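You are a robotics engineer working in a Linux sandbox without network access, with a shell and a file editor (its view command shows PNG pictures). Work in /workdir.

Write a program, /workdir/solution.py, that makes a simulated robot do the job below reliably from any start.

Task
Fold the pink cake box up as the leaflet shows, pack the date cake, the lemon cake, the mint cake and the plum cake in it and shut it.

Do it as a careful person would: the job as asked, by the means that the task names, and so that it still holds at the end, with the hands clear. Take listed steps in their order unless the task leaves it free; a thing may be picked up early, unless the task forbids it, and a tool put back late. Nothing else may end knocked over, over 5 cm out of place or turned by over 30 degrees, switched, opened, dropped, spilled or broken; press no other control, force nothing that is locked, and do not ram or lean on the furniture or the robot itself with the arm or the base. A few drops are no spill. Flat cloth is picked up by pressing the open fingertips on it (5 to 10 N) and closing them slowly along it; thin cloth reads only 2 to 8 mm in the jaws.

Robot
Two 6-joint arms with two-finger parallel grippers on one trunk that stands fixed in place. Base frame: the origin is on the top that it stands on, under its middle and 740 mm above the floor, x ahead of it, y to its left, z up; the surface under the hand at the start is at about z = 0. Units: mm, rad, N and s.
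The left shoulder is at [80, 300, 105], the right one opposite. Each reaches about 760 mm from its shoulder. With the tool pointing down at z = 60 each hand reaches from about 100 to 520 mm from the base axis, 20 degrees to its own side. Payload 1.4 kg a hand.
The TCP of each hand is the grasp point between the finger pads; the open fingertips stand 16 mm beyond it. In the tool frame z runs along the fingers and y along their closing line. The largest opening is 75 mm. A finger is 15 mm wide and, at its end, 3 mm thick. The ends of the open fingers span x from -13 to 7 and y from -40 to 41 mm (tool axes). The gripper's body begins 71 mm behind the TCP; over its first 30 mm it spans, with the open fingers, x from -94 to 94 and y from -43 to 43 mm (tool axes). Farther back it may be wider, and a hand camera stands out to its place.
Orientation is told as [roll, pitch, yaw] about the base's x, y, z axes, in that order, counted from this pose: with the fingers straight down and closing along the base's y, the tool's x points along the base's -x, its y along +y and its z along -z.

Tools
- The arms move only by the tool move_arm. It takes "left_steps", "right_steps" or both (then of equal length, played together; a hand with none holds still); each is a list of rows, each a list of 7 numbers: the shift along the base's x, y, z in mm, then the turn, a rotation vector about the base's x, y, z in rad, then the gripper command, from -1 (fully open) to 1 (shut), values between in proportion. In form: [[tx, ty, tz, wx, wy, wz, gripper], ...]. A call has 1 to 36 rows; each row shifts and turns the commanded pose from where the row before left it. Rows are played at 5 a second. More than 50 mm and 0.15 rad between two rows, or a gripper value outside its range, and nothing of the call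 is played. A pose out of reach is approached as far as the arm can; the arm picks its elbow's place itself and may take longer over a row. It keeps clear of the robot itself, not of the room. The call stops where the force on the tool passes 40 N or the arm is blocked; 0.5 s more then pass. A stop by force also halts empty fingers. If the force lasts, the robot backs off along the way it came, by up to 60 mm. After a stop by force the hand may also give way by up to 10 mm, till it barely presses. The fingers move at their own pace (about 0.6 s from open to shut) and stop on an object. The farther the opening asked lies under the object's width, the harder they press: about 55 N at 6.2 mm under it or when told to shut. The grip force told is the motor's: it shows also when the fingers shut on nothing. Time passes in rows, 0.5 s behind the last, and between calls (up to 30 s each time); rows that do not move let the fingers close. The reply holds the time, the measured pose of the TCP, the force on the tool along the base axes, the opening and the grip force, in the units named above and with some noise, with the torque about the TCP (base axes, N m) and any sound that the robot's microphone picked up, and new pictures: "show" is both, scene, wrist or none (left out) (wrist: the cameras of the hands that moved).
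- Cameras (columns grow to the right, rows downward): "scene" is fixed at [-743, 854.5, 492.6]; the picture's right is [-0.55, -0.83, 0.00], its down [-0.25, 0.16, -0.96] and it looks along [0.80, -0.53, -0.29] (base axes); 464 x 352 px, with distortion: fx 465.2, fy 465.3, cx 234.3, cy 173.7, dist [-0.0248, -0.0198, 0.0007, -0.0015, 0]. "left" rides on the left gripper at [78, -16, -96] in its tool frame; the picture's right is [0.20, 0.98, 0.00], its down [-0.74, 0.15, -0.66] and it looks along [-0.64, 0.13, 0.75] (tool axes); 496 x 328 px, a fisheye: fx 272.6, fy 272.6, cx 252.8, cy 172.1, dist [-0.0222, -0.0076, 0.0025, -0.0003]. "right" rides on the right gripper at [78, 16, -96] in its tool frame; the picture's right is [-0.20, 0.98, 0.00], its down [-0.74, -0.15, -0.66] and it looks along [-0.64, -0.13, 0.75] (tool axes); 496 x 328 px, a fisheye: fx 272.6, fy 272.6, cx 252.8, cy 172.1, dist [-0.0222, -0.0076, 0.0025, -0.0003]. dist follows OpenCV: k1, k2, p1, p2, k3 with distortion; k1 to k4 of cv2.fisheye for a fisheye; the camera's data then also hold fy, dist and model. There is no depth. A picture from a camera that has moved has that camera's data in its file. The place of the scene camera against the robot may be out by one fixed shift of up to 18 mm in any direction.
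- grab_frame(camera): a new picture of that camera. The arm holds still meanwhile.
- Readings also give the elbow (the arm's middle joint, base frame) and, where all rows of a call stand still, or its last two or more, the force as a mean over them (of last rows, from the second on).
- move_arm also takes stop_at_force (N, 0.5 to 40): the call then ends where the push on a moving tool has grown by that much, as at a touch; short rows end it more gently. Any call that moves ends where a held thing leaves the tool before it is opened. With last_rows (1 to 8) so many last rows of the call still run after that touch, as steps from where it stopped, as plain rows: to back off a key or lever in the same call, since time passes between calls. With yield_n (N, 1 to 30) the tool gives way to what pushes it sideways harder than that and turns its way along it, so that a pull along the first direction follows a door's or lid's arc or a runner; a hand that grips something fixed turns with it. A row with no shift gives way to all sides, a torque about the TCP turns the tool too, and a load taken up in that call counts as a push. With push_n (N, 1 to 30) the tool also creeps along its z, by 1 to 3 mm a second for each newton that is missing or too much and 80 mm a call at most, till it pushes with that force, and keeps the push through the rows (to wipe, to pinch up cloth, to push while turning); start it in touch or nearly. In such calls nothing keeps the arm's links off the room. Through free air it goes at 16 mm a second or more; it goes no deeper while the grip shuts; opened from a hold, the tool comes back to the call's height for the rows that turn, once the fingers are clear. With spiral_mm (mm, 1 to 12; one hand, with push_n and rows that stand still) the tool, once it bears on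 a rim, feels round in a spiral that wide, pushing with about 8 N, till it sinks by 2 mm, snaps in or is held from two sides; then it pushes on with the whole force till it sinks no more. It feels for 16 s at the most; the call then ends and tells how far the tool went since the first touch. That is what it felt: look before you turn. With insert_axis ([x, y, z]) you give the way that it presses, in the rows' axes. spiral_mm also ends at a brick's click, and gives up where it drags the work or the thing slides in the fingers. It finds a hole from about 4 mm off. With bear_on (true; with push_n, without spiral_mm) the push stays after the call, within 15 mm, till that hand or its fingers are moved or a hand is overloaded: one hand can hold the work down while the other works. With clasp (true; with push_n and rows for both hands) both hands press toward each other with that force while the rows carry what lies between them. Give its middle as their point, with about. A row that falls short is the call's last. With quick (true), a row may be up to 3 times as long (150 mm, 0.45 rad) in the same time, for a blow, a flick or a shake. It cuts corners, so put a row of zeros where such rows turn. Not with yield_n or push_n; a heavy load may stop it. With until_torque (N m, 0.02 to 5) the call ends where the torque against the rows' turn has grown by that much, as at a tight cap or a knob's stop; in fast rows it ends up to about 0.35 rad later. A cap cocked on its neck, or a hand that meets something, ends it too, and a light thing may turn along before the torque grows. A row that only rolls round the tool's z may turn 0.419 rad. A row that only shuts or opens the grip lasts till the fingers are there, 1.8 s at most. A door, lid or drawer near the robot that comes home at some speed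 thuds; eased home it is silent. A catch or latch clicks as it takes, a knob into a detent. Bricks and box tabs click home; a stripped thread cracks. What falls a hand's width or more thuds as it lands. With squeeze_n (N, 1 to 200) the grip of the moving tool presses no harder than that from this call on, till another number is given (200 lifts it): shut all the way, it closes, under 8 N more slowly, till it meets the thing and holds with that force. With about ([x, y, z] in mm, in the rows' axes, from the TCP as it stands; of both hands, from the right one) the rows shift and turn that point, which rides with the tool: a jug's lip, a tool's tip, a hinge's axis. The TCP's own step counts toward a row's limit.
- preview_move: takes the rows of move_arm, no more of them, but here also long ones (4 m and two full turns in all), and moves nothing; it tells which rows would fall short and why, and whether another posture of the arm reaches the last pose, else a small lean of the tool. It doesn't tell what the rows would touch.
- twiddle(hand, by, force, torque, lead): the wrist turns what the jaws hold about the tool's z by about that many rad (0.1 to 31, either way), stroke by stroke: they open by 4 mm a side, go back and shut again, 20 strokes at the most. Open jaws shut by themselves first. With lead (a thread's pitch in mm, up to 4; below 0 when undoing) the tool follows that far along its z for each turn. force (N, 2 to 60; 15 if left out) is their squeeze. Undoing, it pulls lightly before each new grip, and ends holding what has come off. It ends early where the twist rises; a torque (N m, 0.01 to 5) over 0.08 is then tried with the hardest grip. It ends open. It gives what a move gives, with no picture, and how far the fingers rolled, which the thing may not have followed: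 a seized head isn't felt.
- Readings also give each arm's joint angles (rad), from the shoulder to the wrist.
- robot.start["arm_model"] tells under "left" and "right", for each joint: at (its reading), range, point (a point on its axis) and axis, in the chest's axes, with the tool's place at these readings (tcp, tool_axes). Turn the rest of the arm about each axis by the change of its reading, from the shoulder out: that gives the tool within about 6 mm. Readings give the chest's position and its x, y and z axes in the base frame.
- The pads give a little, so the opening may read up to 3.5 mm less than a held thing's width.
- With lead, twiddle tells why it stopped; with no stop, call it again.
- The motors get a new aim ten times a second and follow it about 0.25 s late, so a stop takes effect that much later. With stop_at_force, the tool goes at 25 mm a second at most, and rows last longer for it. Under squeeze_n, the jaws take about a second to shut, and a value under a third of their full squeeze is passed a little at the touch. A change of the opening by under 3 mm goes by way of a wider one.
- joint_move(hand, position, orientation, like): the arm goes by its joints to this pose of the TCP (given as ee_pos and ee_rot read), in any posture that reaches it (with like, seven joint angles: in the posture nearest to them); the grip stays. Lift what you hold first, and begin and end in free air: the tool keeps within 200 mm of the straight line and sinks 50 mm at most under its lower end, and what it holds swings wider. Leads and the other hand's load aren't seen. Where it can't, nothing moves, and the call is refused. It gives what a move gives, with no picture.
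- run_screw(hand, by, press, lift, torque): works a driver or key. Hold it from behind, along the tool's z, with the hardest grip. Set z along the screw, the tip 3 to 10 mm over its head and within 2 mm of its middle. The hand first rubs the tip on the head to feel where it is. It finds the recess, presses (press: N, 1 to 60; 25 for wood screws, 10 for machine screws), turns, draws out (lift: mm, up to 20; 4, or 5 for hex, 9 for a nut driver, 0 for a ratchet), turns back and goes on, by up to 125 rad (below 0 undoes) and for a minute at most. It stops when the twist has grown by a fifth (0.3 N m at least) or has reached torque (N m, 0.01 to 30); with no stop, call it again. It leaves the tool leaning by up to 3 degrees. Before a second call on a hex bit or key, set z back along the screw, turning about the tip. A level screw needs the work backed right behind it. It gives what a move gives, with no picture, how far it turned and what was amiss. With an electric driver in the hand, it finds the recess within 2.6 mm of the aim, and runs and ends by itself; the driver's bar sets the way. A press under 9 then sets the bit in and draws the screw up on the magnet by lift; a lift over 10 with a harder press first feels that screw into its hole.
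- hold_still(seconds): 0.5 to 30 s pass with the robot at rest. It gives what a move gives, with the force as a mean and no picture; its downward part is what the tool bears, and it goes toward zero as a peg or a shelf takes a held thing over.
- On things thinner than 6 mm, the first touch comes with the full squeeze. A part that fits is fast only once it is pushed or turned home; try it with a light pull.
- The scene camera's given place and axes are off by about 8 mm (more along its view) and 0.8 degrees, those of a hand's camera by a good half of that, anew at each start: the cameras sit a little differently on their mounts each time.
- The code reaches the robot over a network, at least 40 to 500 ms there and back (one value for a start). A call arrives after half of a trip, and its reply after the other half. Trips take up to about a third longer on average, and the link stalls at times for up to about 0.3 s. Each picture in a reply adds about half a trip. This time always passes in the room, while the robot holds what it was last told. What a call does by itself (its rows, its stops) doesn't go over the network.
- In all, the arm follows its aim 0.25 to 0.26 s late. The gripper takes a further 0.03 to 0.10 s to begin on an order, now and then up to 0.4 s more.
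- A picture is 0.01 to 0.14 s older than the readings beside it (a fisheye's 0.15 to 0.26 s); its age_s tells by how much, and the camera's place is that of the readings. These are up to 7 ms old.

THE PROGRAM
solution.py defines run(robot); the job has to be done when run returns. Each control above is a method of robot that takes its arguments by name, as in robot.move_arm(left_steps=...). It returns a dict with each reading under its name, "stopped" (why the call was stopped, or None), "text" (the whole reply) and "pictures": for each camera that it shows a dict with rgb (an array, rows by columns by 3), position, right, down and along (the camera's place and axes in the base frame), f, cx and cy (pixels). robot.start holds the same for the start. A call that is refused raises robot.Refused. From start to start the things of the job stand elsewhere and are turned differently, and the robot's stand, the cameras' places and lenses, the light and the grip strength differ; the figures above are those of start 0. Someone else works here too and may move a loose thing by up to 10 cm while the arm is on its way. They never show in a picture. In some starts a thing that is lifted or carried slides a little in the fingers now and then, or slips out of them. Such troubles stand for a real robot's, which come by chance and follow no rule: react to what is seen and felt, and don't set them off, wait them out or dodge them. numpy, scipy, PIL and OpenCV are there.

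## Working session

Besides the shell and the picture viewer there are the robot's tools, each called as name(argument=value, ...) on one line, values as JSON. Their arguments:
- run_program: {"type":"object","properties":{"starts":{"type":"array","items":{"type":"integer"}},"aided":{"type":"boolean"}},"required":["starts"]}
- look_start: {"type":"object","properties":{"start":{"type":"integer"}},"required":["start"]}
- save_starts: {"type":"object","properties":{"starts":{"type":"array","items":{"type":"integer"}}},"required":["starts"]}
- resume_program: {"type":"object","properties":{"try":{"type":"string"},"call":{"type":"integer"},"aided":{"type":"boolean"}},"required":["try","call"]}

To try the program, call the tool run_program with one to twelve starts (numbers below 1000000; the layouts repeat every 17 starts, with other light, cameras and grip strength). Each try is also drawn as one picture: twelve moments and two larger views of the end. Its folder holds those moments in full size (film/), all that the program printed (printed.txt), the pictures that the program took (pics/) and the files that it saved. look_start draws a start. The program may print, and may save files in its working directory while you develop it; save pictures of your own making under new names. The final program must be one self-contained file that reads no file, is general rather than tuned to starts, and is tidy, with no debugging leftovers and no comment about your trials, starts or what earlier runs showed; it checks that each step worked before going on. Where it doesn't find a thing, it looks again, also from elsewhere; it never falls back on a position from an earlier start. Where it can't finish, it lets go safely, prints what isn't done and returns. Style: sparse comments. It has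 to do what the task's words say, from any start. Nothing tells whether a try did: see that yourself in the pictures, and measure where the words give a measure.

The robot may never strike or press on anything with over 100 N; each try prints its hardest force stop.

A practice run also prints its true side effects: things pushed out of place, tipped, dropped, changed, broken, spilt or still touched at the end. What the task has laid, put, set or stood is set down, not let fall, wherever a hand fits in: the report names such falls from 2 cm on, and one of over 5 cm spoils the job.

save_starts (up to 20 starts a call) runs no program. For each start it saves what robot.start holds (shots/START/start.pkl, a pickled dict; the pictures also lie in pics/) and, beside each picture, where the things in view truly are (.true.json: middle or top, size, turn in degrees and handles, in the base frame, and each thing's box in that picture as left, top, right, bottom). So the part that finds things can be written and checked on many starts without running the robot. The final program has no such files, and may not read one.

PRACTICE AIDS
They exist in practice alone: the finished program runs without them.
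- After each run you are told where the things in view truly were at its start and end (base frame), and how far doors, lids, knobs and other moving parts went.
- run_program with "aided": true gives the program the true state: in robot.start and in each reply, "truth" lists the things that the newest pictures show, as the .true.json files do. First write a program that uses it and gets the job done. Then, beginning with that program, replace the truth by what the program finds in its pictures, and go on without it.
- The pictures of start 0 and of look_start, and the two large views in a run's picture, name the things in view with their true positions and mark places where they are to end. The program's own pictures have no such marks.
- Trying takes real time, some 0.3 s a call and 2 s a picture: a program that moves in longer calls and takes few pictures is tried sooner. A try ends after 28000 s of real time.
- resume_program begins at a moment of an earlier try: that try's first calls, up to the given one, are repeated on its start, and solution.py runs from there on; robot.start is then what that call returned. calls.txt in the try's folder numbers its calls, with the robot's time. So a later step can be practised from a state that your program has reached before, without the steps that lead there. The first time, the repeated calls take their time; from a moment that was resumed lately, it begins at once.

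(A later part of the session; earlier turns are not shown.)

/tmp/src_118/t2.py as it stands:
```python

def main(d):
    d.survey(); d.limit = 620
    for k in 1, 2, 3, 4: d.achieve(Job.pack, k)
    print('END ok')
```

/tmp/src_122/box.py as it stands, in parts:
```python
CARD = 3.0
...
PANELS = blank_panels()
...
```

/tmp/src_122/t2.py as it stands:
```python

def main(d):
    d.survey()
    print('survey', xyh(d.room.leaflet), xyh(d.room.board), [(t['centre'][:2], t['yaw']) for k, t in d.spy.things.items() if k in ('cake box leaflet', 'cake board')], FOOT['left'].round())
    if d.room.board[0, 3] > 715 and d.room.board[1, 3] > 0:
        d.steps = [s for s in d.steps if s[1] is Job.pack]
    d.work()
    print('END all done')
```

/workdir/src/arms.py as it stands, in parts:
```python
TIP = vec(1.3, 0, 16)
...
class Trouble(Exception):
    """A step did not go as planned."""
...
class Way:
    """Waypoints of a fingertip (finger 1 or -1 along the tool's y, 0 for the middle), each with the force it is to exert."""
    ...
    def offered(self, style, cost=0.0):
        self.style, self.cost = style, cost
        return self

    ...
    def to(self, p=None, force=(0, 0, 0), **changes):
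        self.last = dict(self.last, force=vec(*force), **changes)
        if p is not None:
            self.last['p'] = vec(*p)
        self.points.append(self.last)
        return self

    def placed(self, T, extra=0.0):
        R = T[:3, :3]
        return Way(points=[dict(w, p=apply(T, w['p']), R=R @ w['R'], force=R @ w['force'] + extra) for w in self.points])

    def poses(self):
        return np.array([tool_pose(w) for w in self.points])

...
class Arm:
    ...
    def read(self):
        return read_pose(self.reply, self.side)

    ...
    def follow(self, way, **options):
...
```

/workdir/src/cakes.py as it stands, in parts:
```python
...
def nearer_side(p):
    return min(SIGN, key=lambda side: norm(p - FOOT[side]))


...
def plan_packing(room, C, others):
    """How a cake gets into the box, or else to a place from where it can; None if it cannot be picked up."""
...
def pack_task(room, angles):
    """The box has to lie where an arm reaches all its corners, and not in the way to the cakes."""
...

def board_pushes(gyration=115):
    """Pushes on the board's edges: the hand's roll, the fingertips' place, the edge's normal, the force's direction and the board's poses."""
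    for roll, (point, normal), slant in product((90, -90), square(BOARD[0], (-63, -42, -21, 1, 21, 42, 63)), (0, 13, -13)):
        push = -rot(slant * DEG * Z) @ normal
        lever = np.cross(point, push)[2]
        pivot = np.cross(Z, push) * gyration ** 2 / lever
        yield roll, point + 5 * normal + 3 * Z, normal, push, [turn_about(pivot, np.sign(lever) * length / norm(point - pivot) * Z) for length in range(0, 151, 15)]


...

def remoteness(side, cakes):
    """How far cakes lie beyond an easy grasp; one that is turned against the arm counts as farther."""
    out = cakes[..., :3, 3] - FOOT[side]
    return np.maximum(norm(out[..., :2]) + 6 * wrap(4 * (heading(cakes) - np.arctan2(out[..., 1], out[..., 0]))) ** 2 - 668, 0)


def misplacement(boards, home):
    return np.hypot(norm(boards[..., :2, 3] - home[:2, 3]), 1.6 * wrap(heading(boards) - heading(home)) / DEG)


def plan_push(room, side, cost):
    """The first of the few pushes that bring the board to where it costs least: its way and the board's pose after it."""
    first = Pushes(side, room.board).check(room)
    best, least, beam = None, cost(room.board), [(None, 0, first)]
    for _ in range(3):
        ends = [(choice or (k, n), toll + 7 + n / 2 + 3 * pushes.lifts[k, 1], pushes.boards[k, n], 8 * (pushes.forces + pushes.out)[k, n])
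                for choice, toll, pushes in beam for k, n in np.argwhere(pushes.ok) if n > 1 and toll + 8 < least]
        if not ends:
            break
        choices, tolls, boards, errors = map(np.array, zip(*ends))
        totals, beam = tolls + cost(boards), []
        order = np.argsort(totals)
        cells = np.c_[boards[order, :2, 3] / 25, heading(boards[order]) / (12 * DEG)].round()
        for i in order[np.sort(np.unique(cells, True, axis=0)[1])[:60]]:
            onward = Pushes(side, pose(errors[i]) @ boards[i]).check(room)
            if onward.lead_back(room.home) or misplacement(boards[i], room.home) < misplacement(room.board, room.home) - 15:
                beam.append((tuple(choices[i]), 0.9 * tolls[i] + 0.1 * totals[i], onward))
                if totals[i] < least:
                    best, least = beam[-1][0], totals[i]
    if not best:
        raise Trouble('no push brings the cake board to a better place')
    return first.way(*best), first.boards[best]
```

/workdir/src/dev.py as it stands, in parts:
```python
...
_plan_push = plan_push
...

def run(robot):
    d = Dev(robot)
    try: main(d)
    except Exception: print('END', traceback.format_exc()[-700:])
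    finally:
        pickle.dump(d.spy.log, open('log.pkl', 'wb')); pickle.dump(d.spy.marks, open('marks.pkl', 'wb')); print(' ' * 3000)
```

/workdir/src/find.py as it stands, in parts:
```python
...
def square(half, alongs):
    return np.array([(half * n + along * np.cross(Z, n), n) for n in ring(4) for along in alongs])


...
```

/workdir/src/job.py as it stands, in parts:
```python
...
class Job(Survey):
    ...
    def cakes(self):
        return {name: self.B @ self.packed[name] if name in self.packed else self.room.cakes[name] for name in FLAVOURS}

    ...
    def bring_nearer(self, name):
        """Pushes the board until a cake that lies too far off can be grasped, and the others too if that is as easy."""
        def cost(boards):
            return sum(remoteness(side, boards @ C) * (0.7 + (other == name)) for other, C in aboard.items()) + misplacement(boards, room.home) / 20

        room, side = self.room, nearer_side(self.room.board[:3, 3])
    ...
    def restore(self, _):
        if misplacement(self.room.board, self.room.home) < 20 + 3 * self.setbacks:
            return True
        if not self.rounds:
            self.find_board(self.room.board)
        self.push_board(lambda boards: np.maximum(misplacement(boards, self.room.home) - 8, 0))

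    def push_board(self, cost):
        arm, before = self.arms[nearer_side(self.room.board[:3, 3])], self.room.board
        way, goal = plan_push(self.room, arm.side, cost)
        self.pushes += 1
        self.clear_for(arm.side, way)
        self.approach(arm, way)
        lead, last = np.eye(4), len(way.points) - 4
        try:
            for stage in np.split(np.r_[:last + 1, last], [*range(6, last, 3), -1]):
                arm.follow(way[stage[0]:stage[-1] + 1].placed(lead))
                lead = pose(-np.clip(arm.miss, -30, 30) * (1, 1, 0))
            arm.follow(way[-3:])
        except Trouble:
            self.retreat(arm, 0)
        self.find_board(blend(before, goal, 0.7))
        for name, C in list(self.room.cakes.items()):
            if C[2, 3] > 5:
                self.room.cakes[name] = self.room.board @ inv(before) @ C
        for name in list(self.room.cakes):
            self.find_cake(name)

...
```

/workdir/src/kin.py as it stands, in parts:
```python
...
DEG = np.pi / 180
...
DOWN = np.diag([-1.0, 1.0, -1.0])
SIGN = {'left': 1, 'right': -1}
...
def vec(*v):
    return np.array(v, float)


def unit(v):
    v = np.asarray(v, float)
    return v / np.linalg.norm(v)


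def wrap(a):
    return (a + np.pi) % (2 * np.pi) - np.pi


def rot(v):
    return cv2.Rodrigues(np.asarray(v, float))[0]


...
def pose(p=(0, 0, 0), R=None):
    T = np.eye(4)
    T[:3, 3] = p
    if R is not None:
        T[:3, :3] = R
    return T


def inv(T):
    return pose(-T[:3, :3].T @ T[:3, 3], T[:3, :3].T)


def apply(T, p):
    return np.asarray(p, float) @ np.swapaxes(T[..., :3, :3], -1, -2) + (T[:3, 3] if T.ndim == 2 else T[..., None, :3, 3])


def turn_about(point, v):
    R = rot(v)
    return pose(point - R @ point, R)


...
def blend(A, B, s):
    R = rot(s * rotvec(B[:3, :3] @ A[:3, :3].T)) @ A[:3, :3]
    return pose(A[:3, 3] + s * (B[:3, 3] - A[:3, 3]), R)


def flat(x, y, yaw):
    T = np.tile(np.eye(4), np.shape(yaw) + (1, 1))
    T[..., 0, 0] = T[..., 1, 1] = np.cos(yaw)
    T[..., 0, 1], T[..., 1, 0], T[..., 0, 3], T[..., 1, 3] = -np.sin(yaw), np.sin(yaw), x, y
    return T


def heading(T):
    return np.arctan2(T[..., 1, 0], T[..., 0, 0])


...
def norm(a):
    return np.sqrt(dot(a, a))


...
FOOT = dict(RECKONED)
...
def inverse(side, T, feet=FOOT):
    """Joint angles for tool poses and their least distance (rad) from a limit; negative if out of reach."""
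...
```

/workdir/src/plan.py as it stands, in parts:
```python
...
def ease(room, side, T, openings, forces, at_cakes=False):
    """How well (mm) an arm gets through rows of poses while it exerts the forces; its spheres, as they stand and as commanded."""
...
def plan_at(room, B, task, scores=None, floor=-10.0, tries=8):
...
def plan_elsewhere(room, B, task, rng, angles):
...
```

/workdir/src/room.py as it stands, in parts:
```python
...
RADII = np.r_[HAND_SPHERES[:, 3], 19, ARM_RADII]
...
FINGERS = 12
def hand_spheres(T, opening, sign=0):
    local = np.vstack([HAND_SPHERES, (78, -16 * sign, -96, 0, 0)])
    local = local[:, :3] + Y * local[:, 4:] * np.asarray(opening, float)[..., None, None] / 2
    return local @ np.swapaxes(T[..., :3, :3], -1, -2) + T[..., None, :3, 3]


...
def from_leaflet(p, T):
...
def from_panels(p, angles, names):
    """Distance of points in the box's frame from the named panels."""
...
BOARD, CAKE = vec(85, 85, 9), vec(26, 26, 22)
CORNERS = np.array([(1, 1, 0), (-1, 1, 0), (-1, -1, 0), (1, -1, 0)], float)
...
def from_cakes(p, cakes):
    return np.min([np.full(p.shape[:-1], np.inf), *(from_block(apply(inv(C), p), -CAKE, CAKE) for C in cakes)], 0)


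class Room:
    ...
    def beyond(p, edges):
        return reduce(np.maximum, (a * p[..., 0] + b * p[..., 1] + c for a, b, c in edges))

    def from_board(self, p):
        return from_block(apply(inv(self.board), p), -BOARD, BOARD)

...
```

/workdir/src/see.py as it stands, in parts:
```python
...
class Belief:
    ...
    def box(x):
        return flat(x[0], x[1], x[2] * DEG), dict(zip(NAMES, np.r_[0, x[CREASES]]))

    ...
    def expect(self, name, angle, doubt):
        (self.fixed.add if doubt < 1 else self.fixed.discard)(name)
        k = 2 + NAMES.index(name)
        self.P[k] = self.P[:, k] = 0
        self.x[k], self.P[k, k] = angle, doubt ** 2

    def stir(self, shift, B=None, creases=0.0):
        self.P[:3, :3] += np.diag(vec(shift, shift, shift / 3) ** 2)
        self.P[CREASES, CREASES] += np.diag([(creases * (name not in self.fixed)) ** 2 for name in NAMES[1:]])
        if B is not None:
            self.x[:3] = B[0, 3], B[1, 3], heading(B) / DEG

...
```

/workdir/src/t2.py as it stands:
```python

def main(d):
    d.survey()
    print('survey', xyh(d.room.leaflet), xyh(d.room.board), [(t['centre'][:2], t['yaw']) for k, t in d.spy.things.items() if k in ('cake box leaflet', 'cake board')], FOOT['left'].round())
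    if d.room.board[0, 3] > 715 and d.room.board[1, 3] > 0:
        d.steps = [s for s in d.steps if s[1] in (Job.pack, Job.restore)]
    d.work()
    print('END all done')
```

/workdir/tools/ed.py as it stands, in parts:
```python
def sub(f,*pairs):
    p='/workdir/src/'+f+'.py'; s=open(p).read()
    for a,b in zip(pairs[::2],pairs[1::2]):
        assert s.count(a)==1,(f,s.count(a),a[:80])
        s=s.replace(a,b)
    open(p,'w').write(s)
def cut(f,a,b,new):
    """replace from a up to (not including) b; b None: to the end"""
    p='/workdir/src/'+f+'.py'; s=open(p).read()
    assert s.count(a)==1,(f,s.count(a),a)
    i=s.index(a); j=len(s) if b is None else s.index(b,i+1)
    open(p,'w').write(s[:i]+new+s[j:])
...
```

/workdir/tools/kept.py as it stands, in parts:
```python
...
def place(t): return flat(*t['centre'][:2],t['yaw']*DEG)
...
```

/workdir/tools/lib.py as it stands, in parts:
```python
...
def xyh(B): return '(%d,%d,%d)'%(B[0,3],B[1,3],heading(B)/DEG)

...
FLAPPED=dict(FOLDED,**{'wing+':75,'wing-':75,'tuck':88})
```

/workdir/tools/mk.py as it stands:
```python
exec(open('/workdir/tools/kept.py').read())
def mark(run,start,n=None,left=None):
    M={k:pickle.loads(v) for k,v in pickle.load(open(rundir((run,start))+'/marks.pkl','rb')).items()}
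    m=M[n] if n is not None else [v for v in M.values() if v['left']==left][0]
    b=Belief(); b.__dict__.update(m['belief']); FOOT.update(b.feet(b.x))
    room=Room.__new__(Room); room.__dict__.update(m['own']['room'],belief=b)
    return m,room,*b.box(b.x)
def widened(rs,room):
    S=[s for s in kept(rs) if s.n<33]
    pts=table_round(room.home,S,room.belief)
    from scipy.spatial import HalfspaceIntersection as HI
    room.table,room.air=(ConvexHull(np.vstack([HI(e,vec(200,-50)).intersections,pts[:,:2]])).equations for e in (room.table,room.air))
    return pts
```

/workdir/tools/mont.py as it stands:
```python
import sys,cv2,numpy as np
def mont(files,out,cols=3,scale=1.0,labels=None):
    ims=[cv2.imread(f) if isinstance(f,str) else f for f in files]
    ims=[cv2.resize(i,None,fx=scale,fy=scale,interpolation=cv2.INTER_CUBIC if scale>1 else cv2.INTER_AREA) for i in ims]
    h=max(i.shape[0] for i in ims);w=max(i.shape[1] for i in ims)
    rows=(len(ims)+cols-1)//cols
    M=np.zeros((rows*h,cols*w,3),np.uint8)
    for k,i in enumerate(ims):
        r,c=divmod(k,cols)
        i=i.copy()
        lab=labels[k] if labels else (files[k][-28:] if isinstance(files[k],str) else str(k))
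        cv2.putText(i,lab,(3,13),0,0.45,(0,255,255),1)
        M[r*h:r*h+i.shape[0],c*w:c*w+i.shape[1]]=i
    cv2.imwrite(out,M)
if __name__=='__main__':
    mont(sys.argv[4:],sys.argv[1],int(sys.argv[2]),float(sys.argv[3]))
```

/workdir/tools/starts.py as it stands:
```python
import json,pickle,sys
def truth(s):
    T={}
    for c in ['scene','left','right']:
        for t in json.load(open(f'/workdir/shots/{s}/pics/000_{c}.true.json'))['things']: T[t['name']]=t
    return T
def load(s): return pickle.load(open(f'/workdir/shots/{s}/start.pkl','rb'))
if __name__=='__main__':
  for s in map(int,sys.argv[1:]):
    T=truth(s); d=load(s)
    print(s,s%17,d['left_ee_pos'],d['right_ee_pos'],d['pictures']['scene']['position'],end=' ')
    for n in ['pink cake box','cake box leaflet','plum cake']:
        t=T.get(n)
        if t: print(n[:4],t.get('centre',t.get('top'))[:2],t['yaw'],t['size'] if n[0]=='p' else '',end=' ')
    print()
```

```bash
cd /workdir; cp -r src /tmp/src_125; python3 - <<'E'
exec(open('tools/ed.py').read())
cut('cakes','def board_pushes(','def remoteness(', '''POINTINGS = np.array([flat(0, 0, bearing * DEG) @ pose(R=rot(-tilt * DEG * Y) @ rot(roll * DEG * Z) @ DOWN) @ pose(-TIP)
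                      for bearing, tilt, roll in product(range(0, 360, 12), (25, 35, 44, 51, 56, 60), (90, -90))])
FINGER_EDGES = np.array(list(product((0, 0.8), (0.2, -0.2), [1]))) @ np.swapaxes(POINTINGS[:, :3, :3], 1, 2)
# least and most overhang of the fingers, their weight on the edge (N), the board's radius of gyration, slants of the force
PUSH, HOOK = (-np.inf, 0.5, 1.2, 100, [0]), (1.4, 2.7, 3.8, 150, [0, 17, -17, 33, -33])


def board_track(point, force, gyration):
    lever = np.cross(point, force)[2]
    pivot = np.cross(Z, force) * gyration ** 2 / lever
    return np.array([turn_about(pivot, np.sign(lever) * length / norm(point - pivot) * Z) for length in range(0, 91, 15)])


def board_strokes(room, side):
    """Ways in which the shut fingers push the board by an edge, or hook over an edge and draw it; their style is its pose afterwards."""
    def from_things(p):
        return np.minimum(from_panels(apply(inv(B), p), angles, PANELS), from_cakes(p, loose))

    B, angles = room.belief.box(room.belief.x)
    riders, loose = ([C for C in room.cakes.values() if (C[2, 3] > 5) == rides] for rides in (True, False))
    rim = square(BOARD[0], (-66, -44, -22, 1, 22, 44, 66)) + (3 * Z, 0 * Z)
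    for (least, most, weight, gyration, slants), (point, normal) in product((PUSH, HOOK), rim):
        overhang = (FINGER_EDGES @ normal / np.maximum(-FINGER_EDGES[..., 2], 0.01)).max(-1)
        holds = pose(point + 8 * normal) @ POINTINGS[(least < overhang) & (overhang < most)]
        landings = room.board @ pose(9 * normal) @ holds
        P = hand_spheres(room.board @ holds, 0, SIGN[side])
        gaps = np.minimum(from_cakes(P, riders), room.from_board(P) + 50 * (np.arange(P.shape[1]) < FINGERS)) + 5 - RADII[:-10]
        start = np.minimum(gaps.min(-1), 200 * inverse(side, landings)[1])
        holds, landings, start = holds[start > 1], landings[start > 1], start[start > 1]
        for slant in slants * bool(len(holds)):
            push = -rot(slant * DEG * Z) @ normal
            boards = room.board @ board_track(point, push, gyration)
            T, forces = boards @ holds[:, None], boards[:, :3, :3] @ ((2.5 + 0.7 * weight) * push - weight * Z)
            margin, P = ease(room, side, T[:, :, None], 0, forces[:, None], True)
            margin[margin > 0] = np.minimum(margin[margin > 0], (from_things(P[margin > 0, 0, 0]) - RADII).min(-1))
            margin = np.minimum.accumulate(np.minimum(margin, start[:, None]), -1)
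            edge = apply(boards, np.vstack([rim[:, 0], BOARD * CORNERS]))
            around = np.min([from_things(edge) - 15, from_leaflet(edge, room.leaflet) - 30, -30 - room.beyond(edge, room.table)], -1).T
            for last in np.nonzero((margin.max(0) > 1) & np.logical_and.accumulate((around > np.minimum(around[0] - 8, 0)).all(-1)))[0][2:]:
                k = margin[:, last].argmax()
                yield stroke_way(side, landings[k], T[k, :last + 1], forces).offered(boards[last], 3 - min(margin[k, last], 15) / 5)


def stroke_way(side, landing, poses, forces):
    def up(T, height):
        return apply(T, TIP) + height * (Z - 0.27 * unit((T[:3, 3] - FOOT[side]) * (1, 1, 0)))

    way = Way(landing[:3, :3]).to(up(landing, 45)).to(up(landing, 15)).to(up(landing, 0), -1.5 * Z, speed=4)
    for T, force in zip(poses, [forces[0] * (0.4, 0.4, 1), *forces[1:]]):
        way.to(up(T, 0), force, R=T[:3, :3], speed=6)
    return way.to(force=-Z).to(up(poses[-1], 45), speed=15)


''')
cut('cakes','def plan_push(',None,'''def plan_push(room, side, cost):
    way = min(board_strokes(room, side), key=lambda way: way.cost + cost(way.style), default=None)
    if not way or cost(way.style) > cost(room.board):
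        raise Trouble('no push brings the cake board to a better place')
    return way
''')
sub('job',"way, goal = plan_push(self.room, arm.side, cost)","way = plan_push(self.room, arm.side, cost)",
"""        lead, last = np.eye(4), len(way.points) - 4
        try:
            for stage in np.split(np.r_[:last + 1, last], [*range(6, last, 3), -1]):
                arm.follow(way[stage[0]:stage[-1] + 1].placed(lead))
                lead = pose(-np.clip(arm.miss, -30, 30) * (1, 1, 0))
            arm.follow(way[-3:])
""","""        try:
            arm.follow(way[:3])
            arm.follow(way[3:])
""","blend(before, goal, 0.7)","blend(before, way.style, 0.7)")
cut('dev','def plan_push(','def run(','''def plan_push(room, side, cost):
    t = time.process_time(); way = _plan_push(room, side, cost); goal = way.style; w = way.points[4]; R = w['R']
    print('  push', xyh(room.board), '->', xyh(goal), 'at', apply(inv(room.board), way.points[3]['p'])[:2].round(), 'f', w['force'], len(way.points) - 6, 'z', R[:, 2], 'x', R[:, 0], 'cost %.0f>%.0f' % (cost(room.board), cost(goal)), '%.0fs' % (time.process_time() - t))
    return way

''')
E
cat /tmp/b4.py | cut -c1-200; cat tools/ed.py
```

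```text
exec(open('/workdir/tools/lib.py').read()); exec(open('/workdir/tools/mk.py').read())
import sys
rng=np.random.default_rng(1)
def sim(room,k,n,gy,slip):
    point=CONTACTS[k]-5*NORMALS[k]+np.cross(Z,NORMALS[k])*rng.normal()*7
    push=unit(PUSHES[k]*(1-slip)-slip*NORMALS[k]); lever=np.cross(point,push)[2]; pivot=np.cross(Z,push)*gy**2/lever
    return room.board@turn_about(pivot,np.sign(lever)*max(15*n+rng.normal()*8,0)/norm(point-pivot)*Z)
def play(room,gy,slip):
    side='left'; total=0
    def push(cost):
        t=time.process_time(); way,goal=plan_push(room,side,cost); k,n=way.style; new=sim(room,k,n,gy,slip); R=room.board[:3,:3]
        print('   push',xyh(room.board),xyh(goal),xyh(new),'at',(R@CONTACTS[k])[:2].round(),'n',(R@NORMALS[k])[:2],n,'tilt %.0f'%(np.arccos(-way.points[0]['R'][2,2])/DEG),'cost %.0f>%.0f'%(cost(room.b
        for name in room.cakes: room.cakes[name]=new@inv(room.board)@room.cakes[name]
        room.board=new
    packed=[]
    while room.cakes:
        name=min(room.cakes,key=lambda n:norm(room.cakes[n][:3,3]-FOOT[side]))
        plan=plan_packing(room,room.cakes[name],[C for n,C in room.cakes.items() if n!=name]+packed)
        if plan:
            print('  carry',name,'r%.0f'%norm((room.cakes[name][:3,3]-FOOT[side])[:2]),'tilt %.0f'%(np.arccos(-plan[2][2,2])/DEG),xyh(plan[1]),plan[1][2,3])
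            if abs(plan[1][2,3]-CARD)<.1: packed.append(plan[1]); del room.cakes[name]
            else: room.cakes[name]=plan[1]
            continue
        aboard={o:inv(room.board)@C for o,C in room.cakes.items() if C[2,3]>5}
        push(lambda boards: sum(remoteness(side, boards @ C) * (0.7 + (other == name)) for other, C in aboard.items()) + misplacement(boards, room.home) / 20); total+=1
        if total>8: return print('FAIL')
    for i in range(8):
        if misplacement(room.board,room.home)<20+3*i: return print('  ok')
        push(lambda boards: np.maximum(misplacement(boards, room.home) - 8, 0))
    print('FAIL')
for rs in [(120,15),(122,33)]:
  for gy,slip in (110,0),(75,.4):
    try: m,room,B,angles=mark(*rs,left=5)
    except Exception as e:
        m,room,B,angles=mark(122,32 if rs[1]==15 else 33,left=4)
        b=room.belief
        for n,a in dict(FLAPPED,back=45,lid=10,**{'wing+':90,'wing-':90,'tuck':70}).items():
            if n!='base': b.expect(n,a,1)
        B,angles=b.box(b.x); t=pack_task(room,angles); p=plan_at(room,B,t)
        if p.score<9: p=plan_elsewhere(room,B,t,rng,angles)
        b.stir(0,p.B); B=p.B
    widened((122,32) if rs[1]==15 else rs,room); print(rs,gy,xyh(B),FOOT['left'])
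    try: play(room,gy,slip)
    except Trouble as e: print('FAIL',e)
def sub(f,*pairs):
    p='/workdir/src/'+f+'.py'; s=open(p).read()
    for a,b in zip(pairs[::2],pairs[1::2]):
        assert s.count(a)==1,(f,s.count(a),a[:80])
        s=s.replace(a,b)
    open(p,'w').write(s)
def cut(f,a,b,new):
    """replace from a up to (not including) b; b None: to the end"""
    p='/workdir/src/'+f+'.py'; s=open(p).read()
    assert s.count(a)==1,(f,s.count(a),a)
    i=s.index(a); j=len(s) if b is None else s.index(b,i+1)
    open(p,'w').write(s[:i]+new+s[j:])
def add(f,new): open('/workdir/src/'+f+'.py','a').write(new)
```

```bash
cd /workdir; python3 - <<'E'
exec(open('tools/ed.py').read())
cut('cakes','def misplacement(','def plan_push(','''def misplacement(board, home, lenience=0.0):
    """How far the board lies from its place. Lying too near to the arm is easily undone: a share of that may be left out."""
    shift, out = (board - home)[:2, 3], unit((home[:3, 3] - FOOT[nearer_side(home[:3, 3])])[:2])
    return np.hypot(norm(shift - lenience * min(shift @ out, 0) * out), 1.6 * wrap(heading(board) - heading(home)) / DEG)


''')
sub('job',"""        def cost(boards):
            return sum(remoteness(side, boards @ C) * (0.7 + (other == name)) for other, C in aboard.items()) + misplacement(boards, room.home) / 20
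""","""        def cost(board):
            return sum(remoteness(side, board @ C) * (0.7 + (other == name)) for other, C in aboard.items()) + misplacement(board, room.home, 0.6) ** 2 / 250
""","lambda boards: np.maximum(misplacement(boards, self.room.home) - 8, 0)","lambda board: misplacement(board, self.room.home, 0.6)")
E
cat > /tmp/b9.py <<'E'
exec(open('/workdir/tools/lib.py').read()); exec(open('/workdir/tools/mk.py').read())
import copy,io,contextlib
which=int(sys.argv[1]); rng=np.random.default_rng(which)
def play(room):
    side='left'; total=0
    def push(cost):
        t=time.process_time(); way=plan_push(room,side,cost); goal=way.style; w=way.points[4]
        s=rng.uniform(.6,1.1); new=blend(room.board,goal,s); L=norm((new-room.board)[:2,3])
        new=pose(L*(rng.normal(size=3)*(.1,.1,0)+(.1,0,0)))@new@flat(0,0,rng.normal()*L*.05*DEG)
        print('   push',xyh(room.board),xyh(goal),xyh(new),'at',apply(inv(room.board),way.points[3]['p'])[:2].round(),w['force'].round(1),len(way.points)-6,'z',w['R'][:,2],'x',w['R'][:,0],'cost %.0f>%.0f'%(cost(room.board),cost(goal)),'%.1fs'%(time.process_time()-t))
        for name in room.cakes:
            if room.cakes[name][2,3]>5: room.cakes[name]=new@inv(room.board)@room.cakes[name]
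        room.board=new
    packed=[]
    while room.cakes:
        name=min(room.cakes,key=lambda n:norm(room.cakes[n][:3,3]-FOOT[side]))
        plan=plan_packing(room,room.cakes[name],[C for n,C in room.cakes.items() if n!=name]+packed)
        if plan:
            print('  carry',name,'r%.0f'%norm((room.cakes[name][:3,3]-FOOT[side])[:2]),'tilt %.0f'%(np.arccos(-plan[2][2,2])/DEG),xyh(plan[1]),plan[1][2,3])
            if abs(plan[1][2,3]-CARD)<.1: packed.append(plan[1]); del room.cakes[name]
            else: room.cakes[name]=plan[1]
            continue
        aboard={o:inv(room.board)@C for o,C in room.cakes.items() if C[2,3]>5}
        push(lambda board: sum(remoteness(side, board @ C) * (0.7 + (other == name)) for other, C in aboard.items()) + misplacement(board, room.home,.6)**2 / 250); total+=1
        if total>8: return print('FAIL')
    for i in range(8):
        if misplacement(room.board,room.home)<20+3*i: return print('  ok')
        push(lambda board: misplacement(board, room.home,.6))
    print('FAIL')
rs=(122,which)
m,room0,B,angles=mark(*rs,left=4); widened(rs,room0)
b=room0.belief
for n,a in dict(FLAPPED,back=45,lid=10,**{'wing+':90,'wing-':90,'tuck':70}).items():
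    if n!='base': b.expect(n,a,1)
B,angles=b.box(b.x); t=pack_task(room0,angles); p=plan_at(room0,B,t)
if p.score<9: p=plan_elsewhere(room0,B,t,rng,angles)
b.stir(0,p.B); fails=0; print(xyh(p.B))
for i in range(int(sys.argv[2])):
    room=copy.copy(room0); room.cakes=dict(room0.cakes); FOOT['left']=vec(48,300,105)+rng.normal(size=3)*(12,5,0)
    f=io.StringIO(); t=time.time()
    with contextlib.redirect_stdout(f):
        try: play(room)
        except Trouble as e: print('FAIL',e)
    o=f.getvalue(); print(rs,FOOT['left'].round(),''.join(l.split()[0][0] for l in o.splitlines()),round(time.time()-t))
    fails+='FAIL' in o
    if 'FAIL' in o and fails<3 or i==0: print(o)
E
export OMP_NUM_THREADS=1; (timeout 200 python3 /tmp/b9.py 32 2 > /tmp/o32 2>&1 &  timeout 200 python3 /tmp/b9.py 33 2 > /tmp/o33 2>&1; wait); cat /tmp/o32 /tmp/o33
```

```text
(308,161,10)
(122, 32) [ 69. 301. 105.] ccccppccpo 5
  carry lemon r619 tilt 41 (331,197,10) 3.0
  carry mint r636 tilt 52 (343,134,10) 3.0
  carry date r681 tilt 52 (498,287,-1) 0.0
  carry date r430 tilt 0 (268,186,10) 3.0
   push (727,226,3) (689,162,1) (703,172,1) at [66. 93.] [-2.6 -4.5 -3.8] 5 z [ 0.78  0.04 -0.63] x [-0.05  1.   -0.  ] cost 89>67 0.5s
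   push (703,172,1) (671,220,-2) (680,231,-1) at [ 22. -93.] [-2.9  4.3 -3.8] 4 z [ 0.78  0.01 -0.63] x [ 0.01 -1.   -0.  ] cost 79>3 0.6s
  carry plum r670 tilt 50 (523,322,2) 0.0
  carry plum r455 tilt 12 (279,123,10) 3.0
   push (680,231,-1) (725,229,-1) (707,230,0) at [-93.  -1.] [ 3.3 -0.1 -1.2] 3 z [ 0.38 -0.18 -0.91] x [-0.44 -0.9  -0.  ] cost 21>8 0.7s
  ok

(122, 32) [ 32. 297. 105.] ccppccpccppo 6
(317,131,11)
(122, 33) [ 40. 309. 105.] cpccpcpppo 4
  carry lemon r648 tilt 46 (339,168,11) 3.0
   push (724,118,38) (664,104,54) (660,102,53) at [93. 66.] [-5.1 -0.7 -3.8] 6 z [ 0.86 -0.11 -0.5 ] x [-0.13 -0.99 -0.  ] cost 274>81 0.3s
  carry date r619 tilt 41 (276,155,11) 3.0
  carry mint r689 tilt 52 (289,92,11) 3.0
   push (660,102,53) (606,73,69) (609,76,72) at [93. 66.] [-4.7 -2.1 -3.8] 6 z [ 0.55 -0.15 -0.82] x [ 0.27  0.96 -0.  ] cost 134>39 0.6s
  carry plum r660 tilt 52 (352,106,11) 3.0
   push (609,76,72) (641,140,54) (629,109,60) at [-93.  44.] [ 1.2  3.1 -1.2] 6 z [ 0.38 -0.19 -0.91] x [ 0.45  0.89 -0.  ] cost 99>43 0.7s
   push (629,109,60) (697,104,45) (686,110,46) at [44. 93.] [ 5.2  0.1 -3.8] 6 z [ 0.58  0.59 -0.56] x [-0.71  0.7  -0.  ] cost 60>25 0.7s
   push (686,110,46) (704,126,40) (702,123,40) at [-93.  44.] [ 2.4  2.3 -1.2] 2 z [ 0.5  -0.28 -0.82] x [ 0.48  0.88 -0.  ] cost 26>9 0.5s
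  ok

(122, 33) [ 44. 298. 105.] cccpccpcppo 4
```

```bash
cd /workdir; sed -i 's/> 715 and/> 690 and/' src/t2.py; tools/b.sh t2
```

```text
(no output)
```

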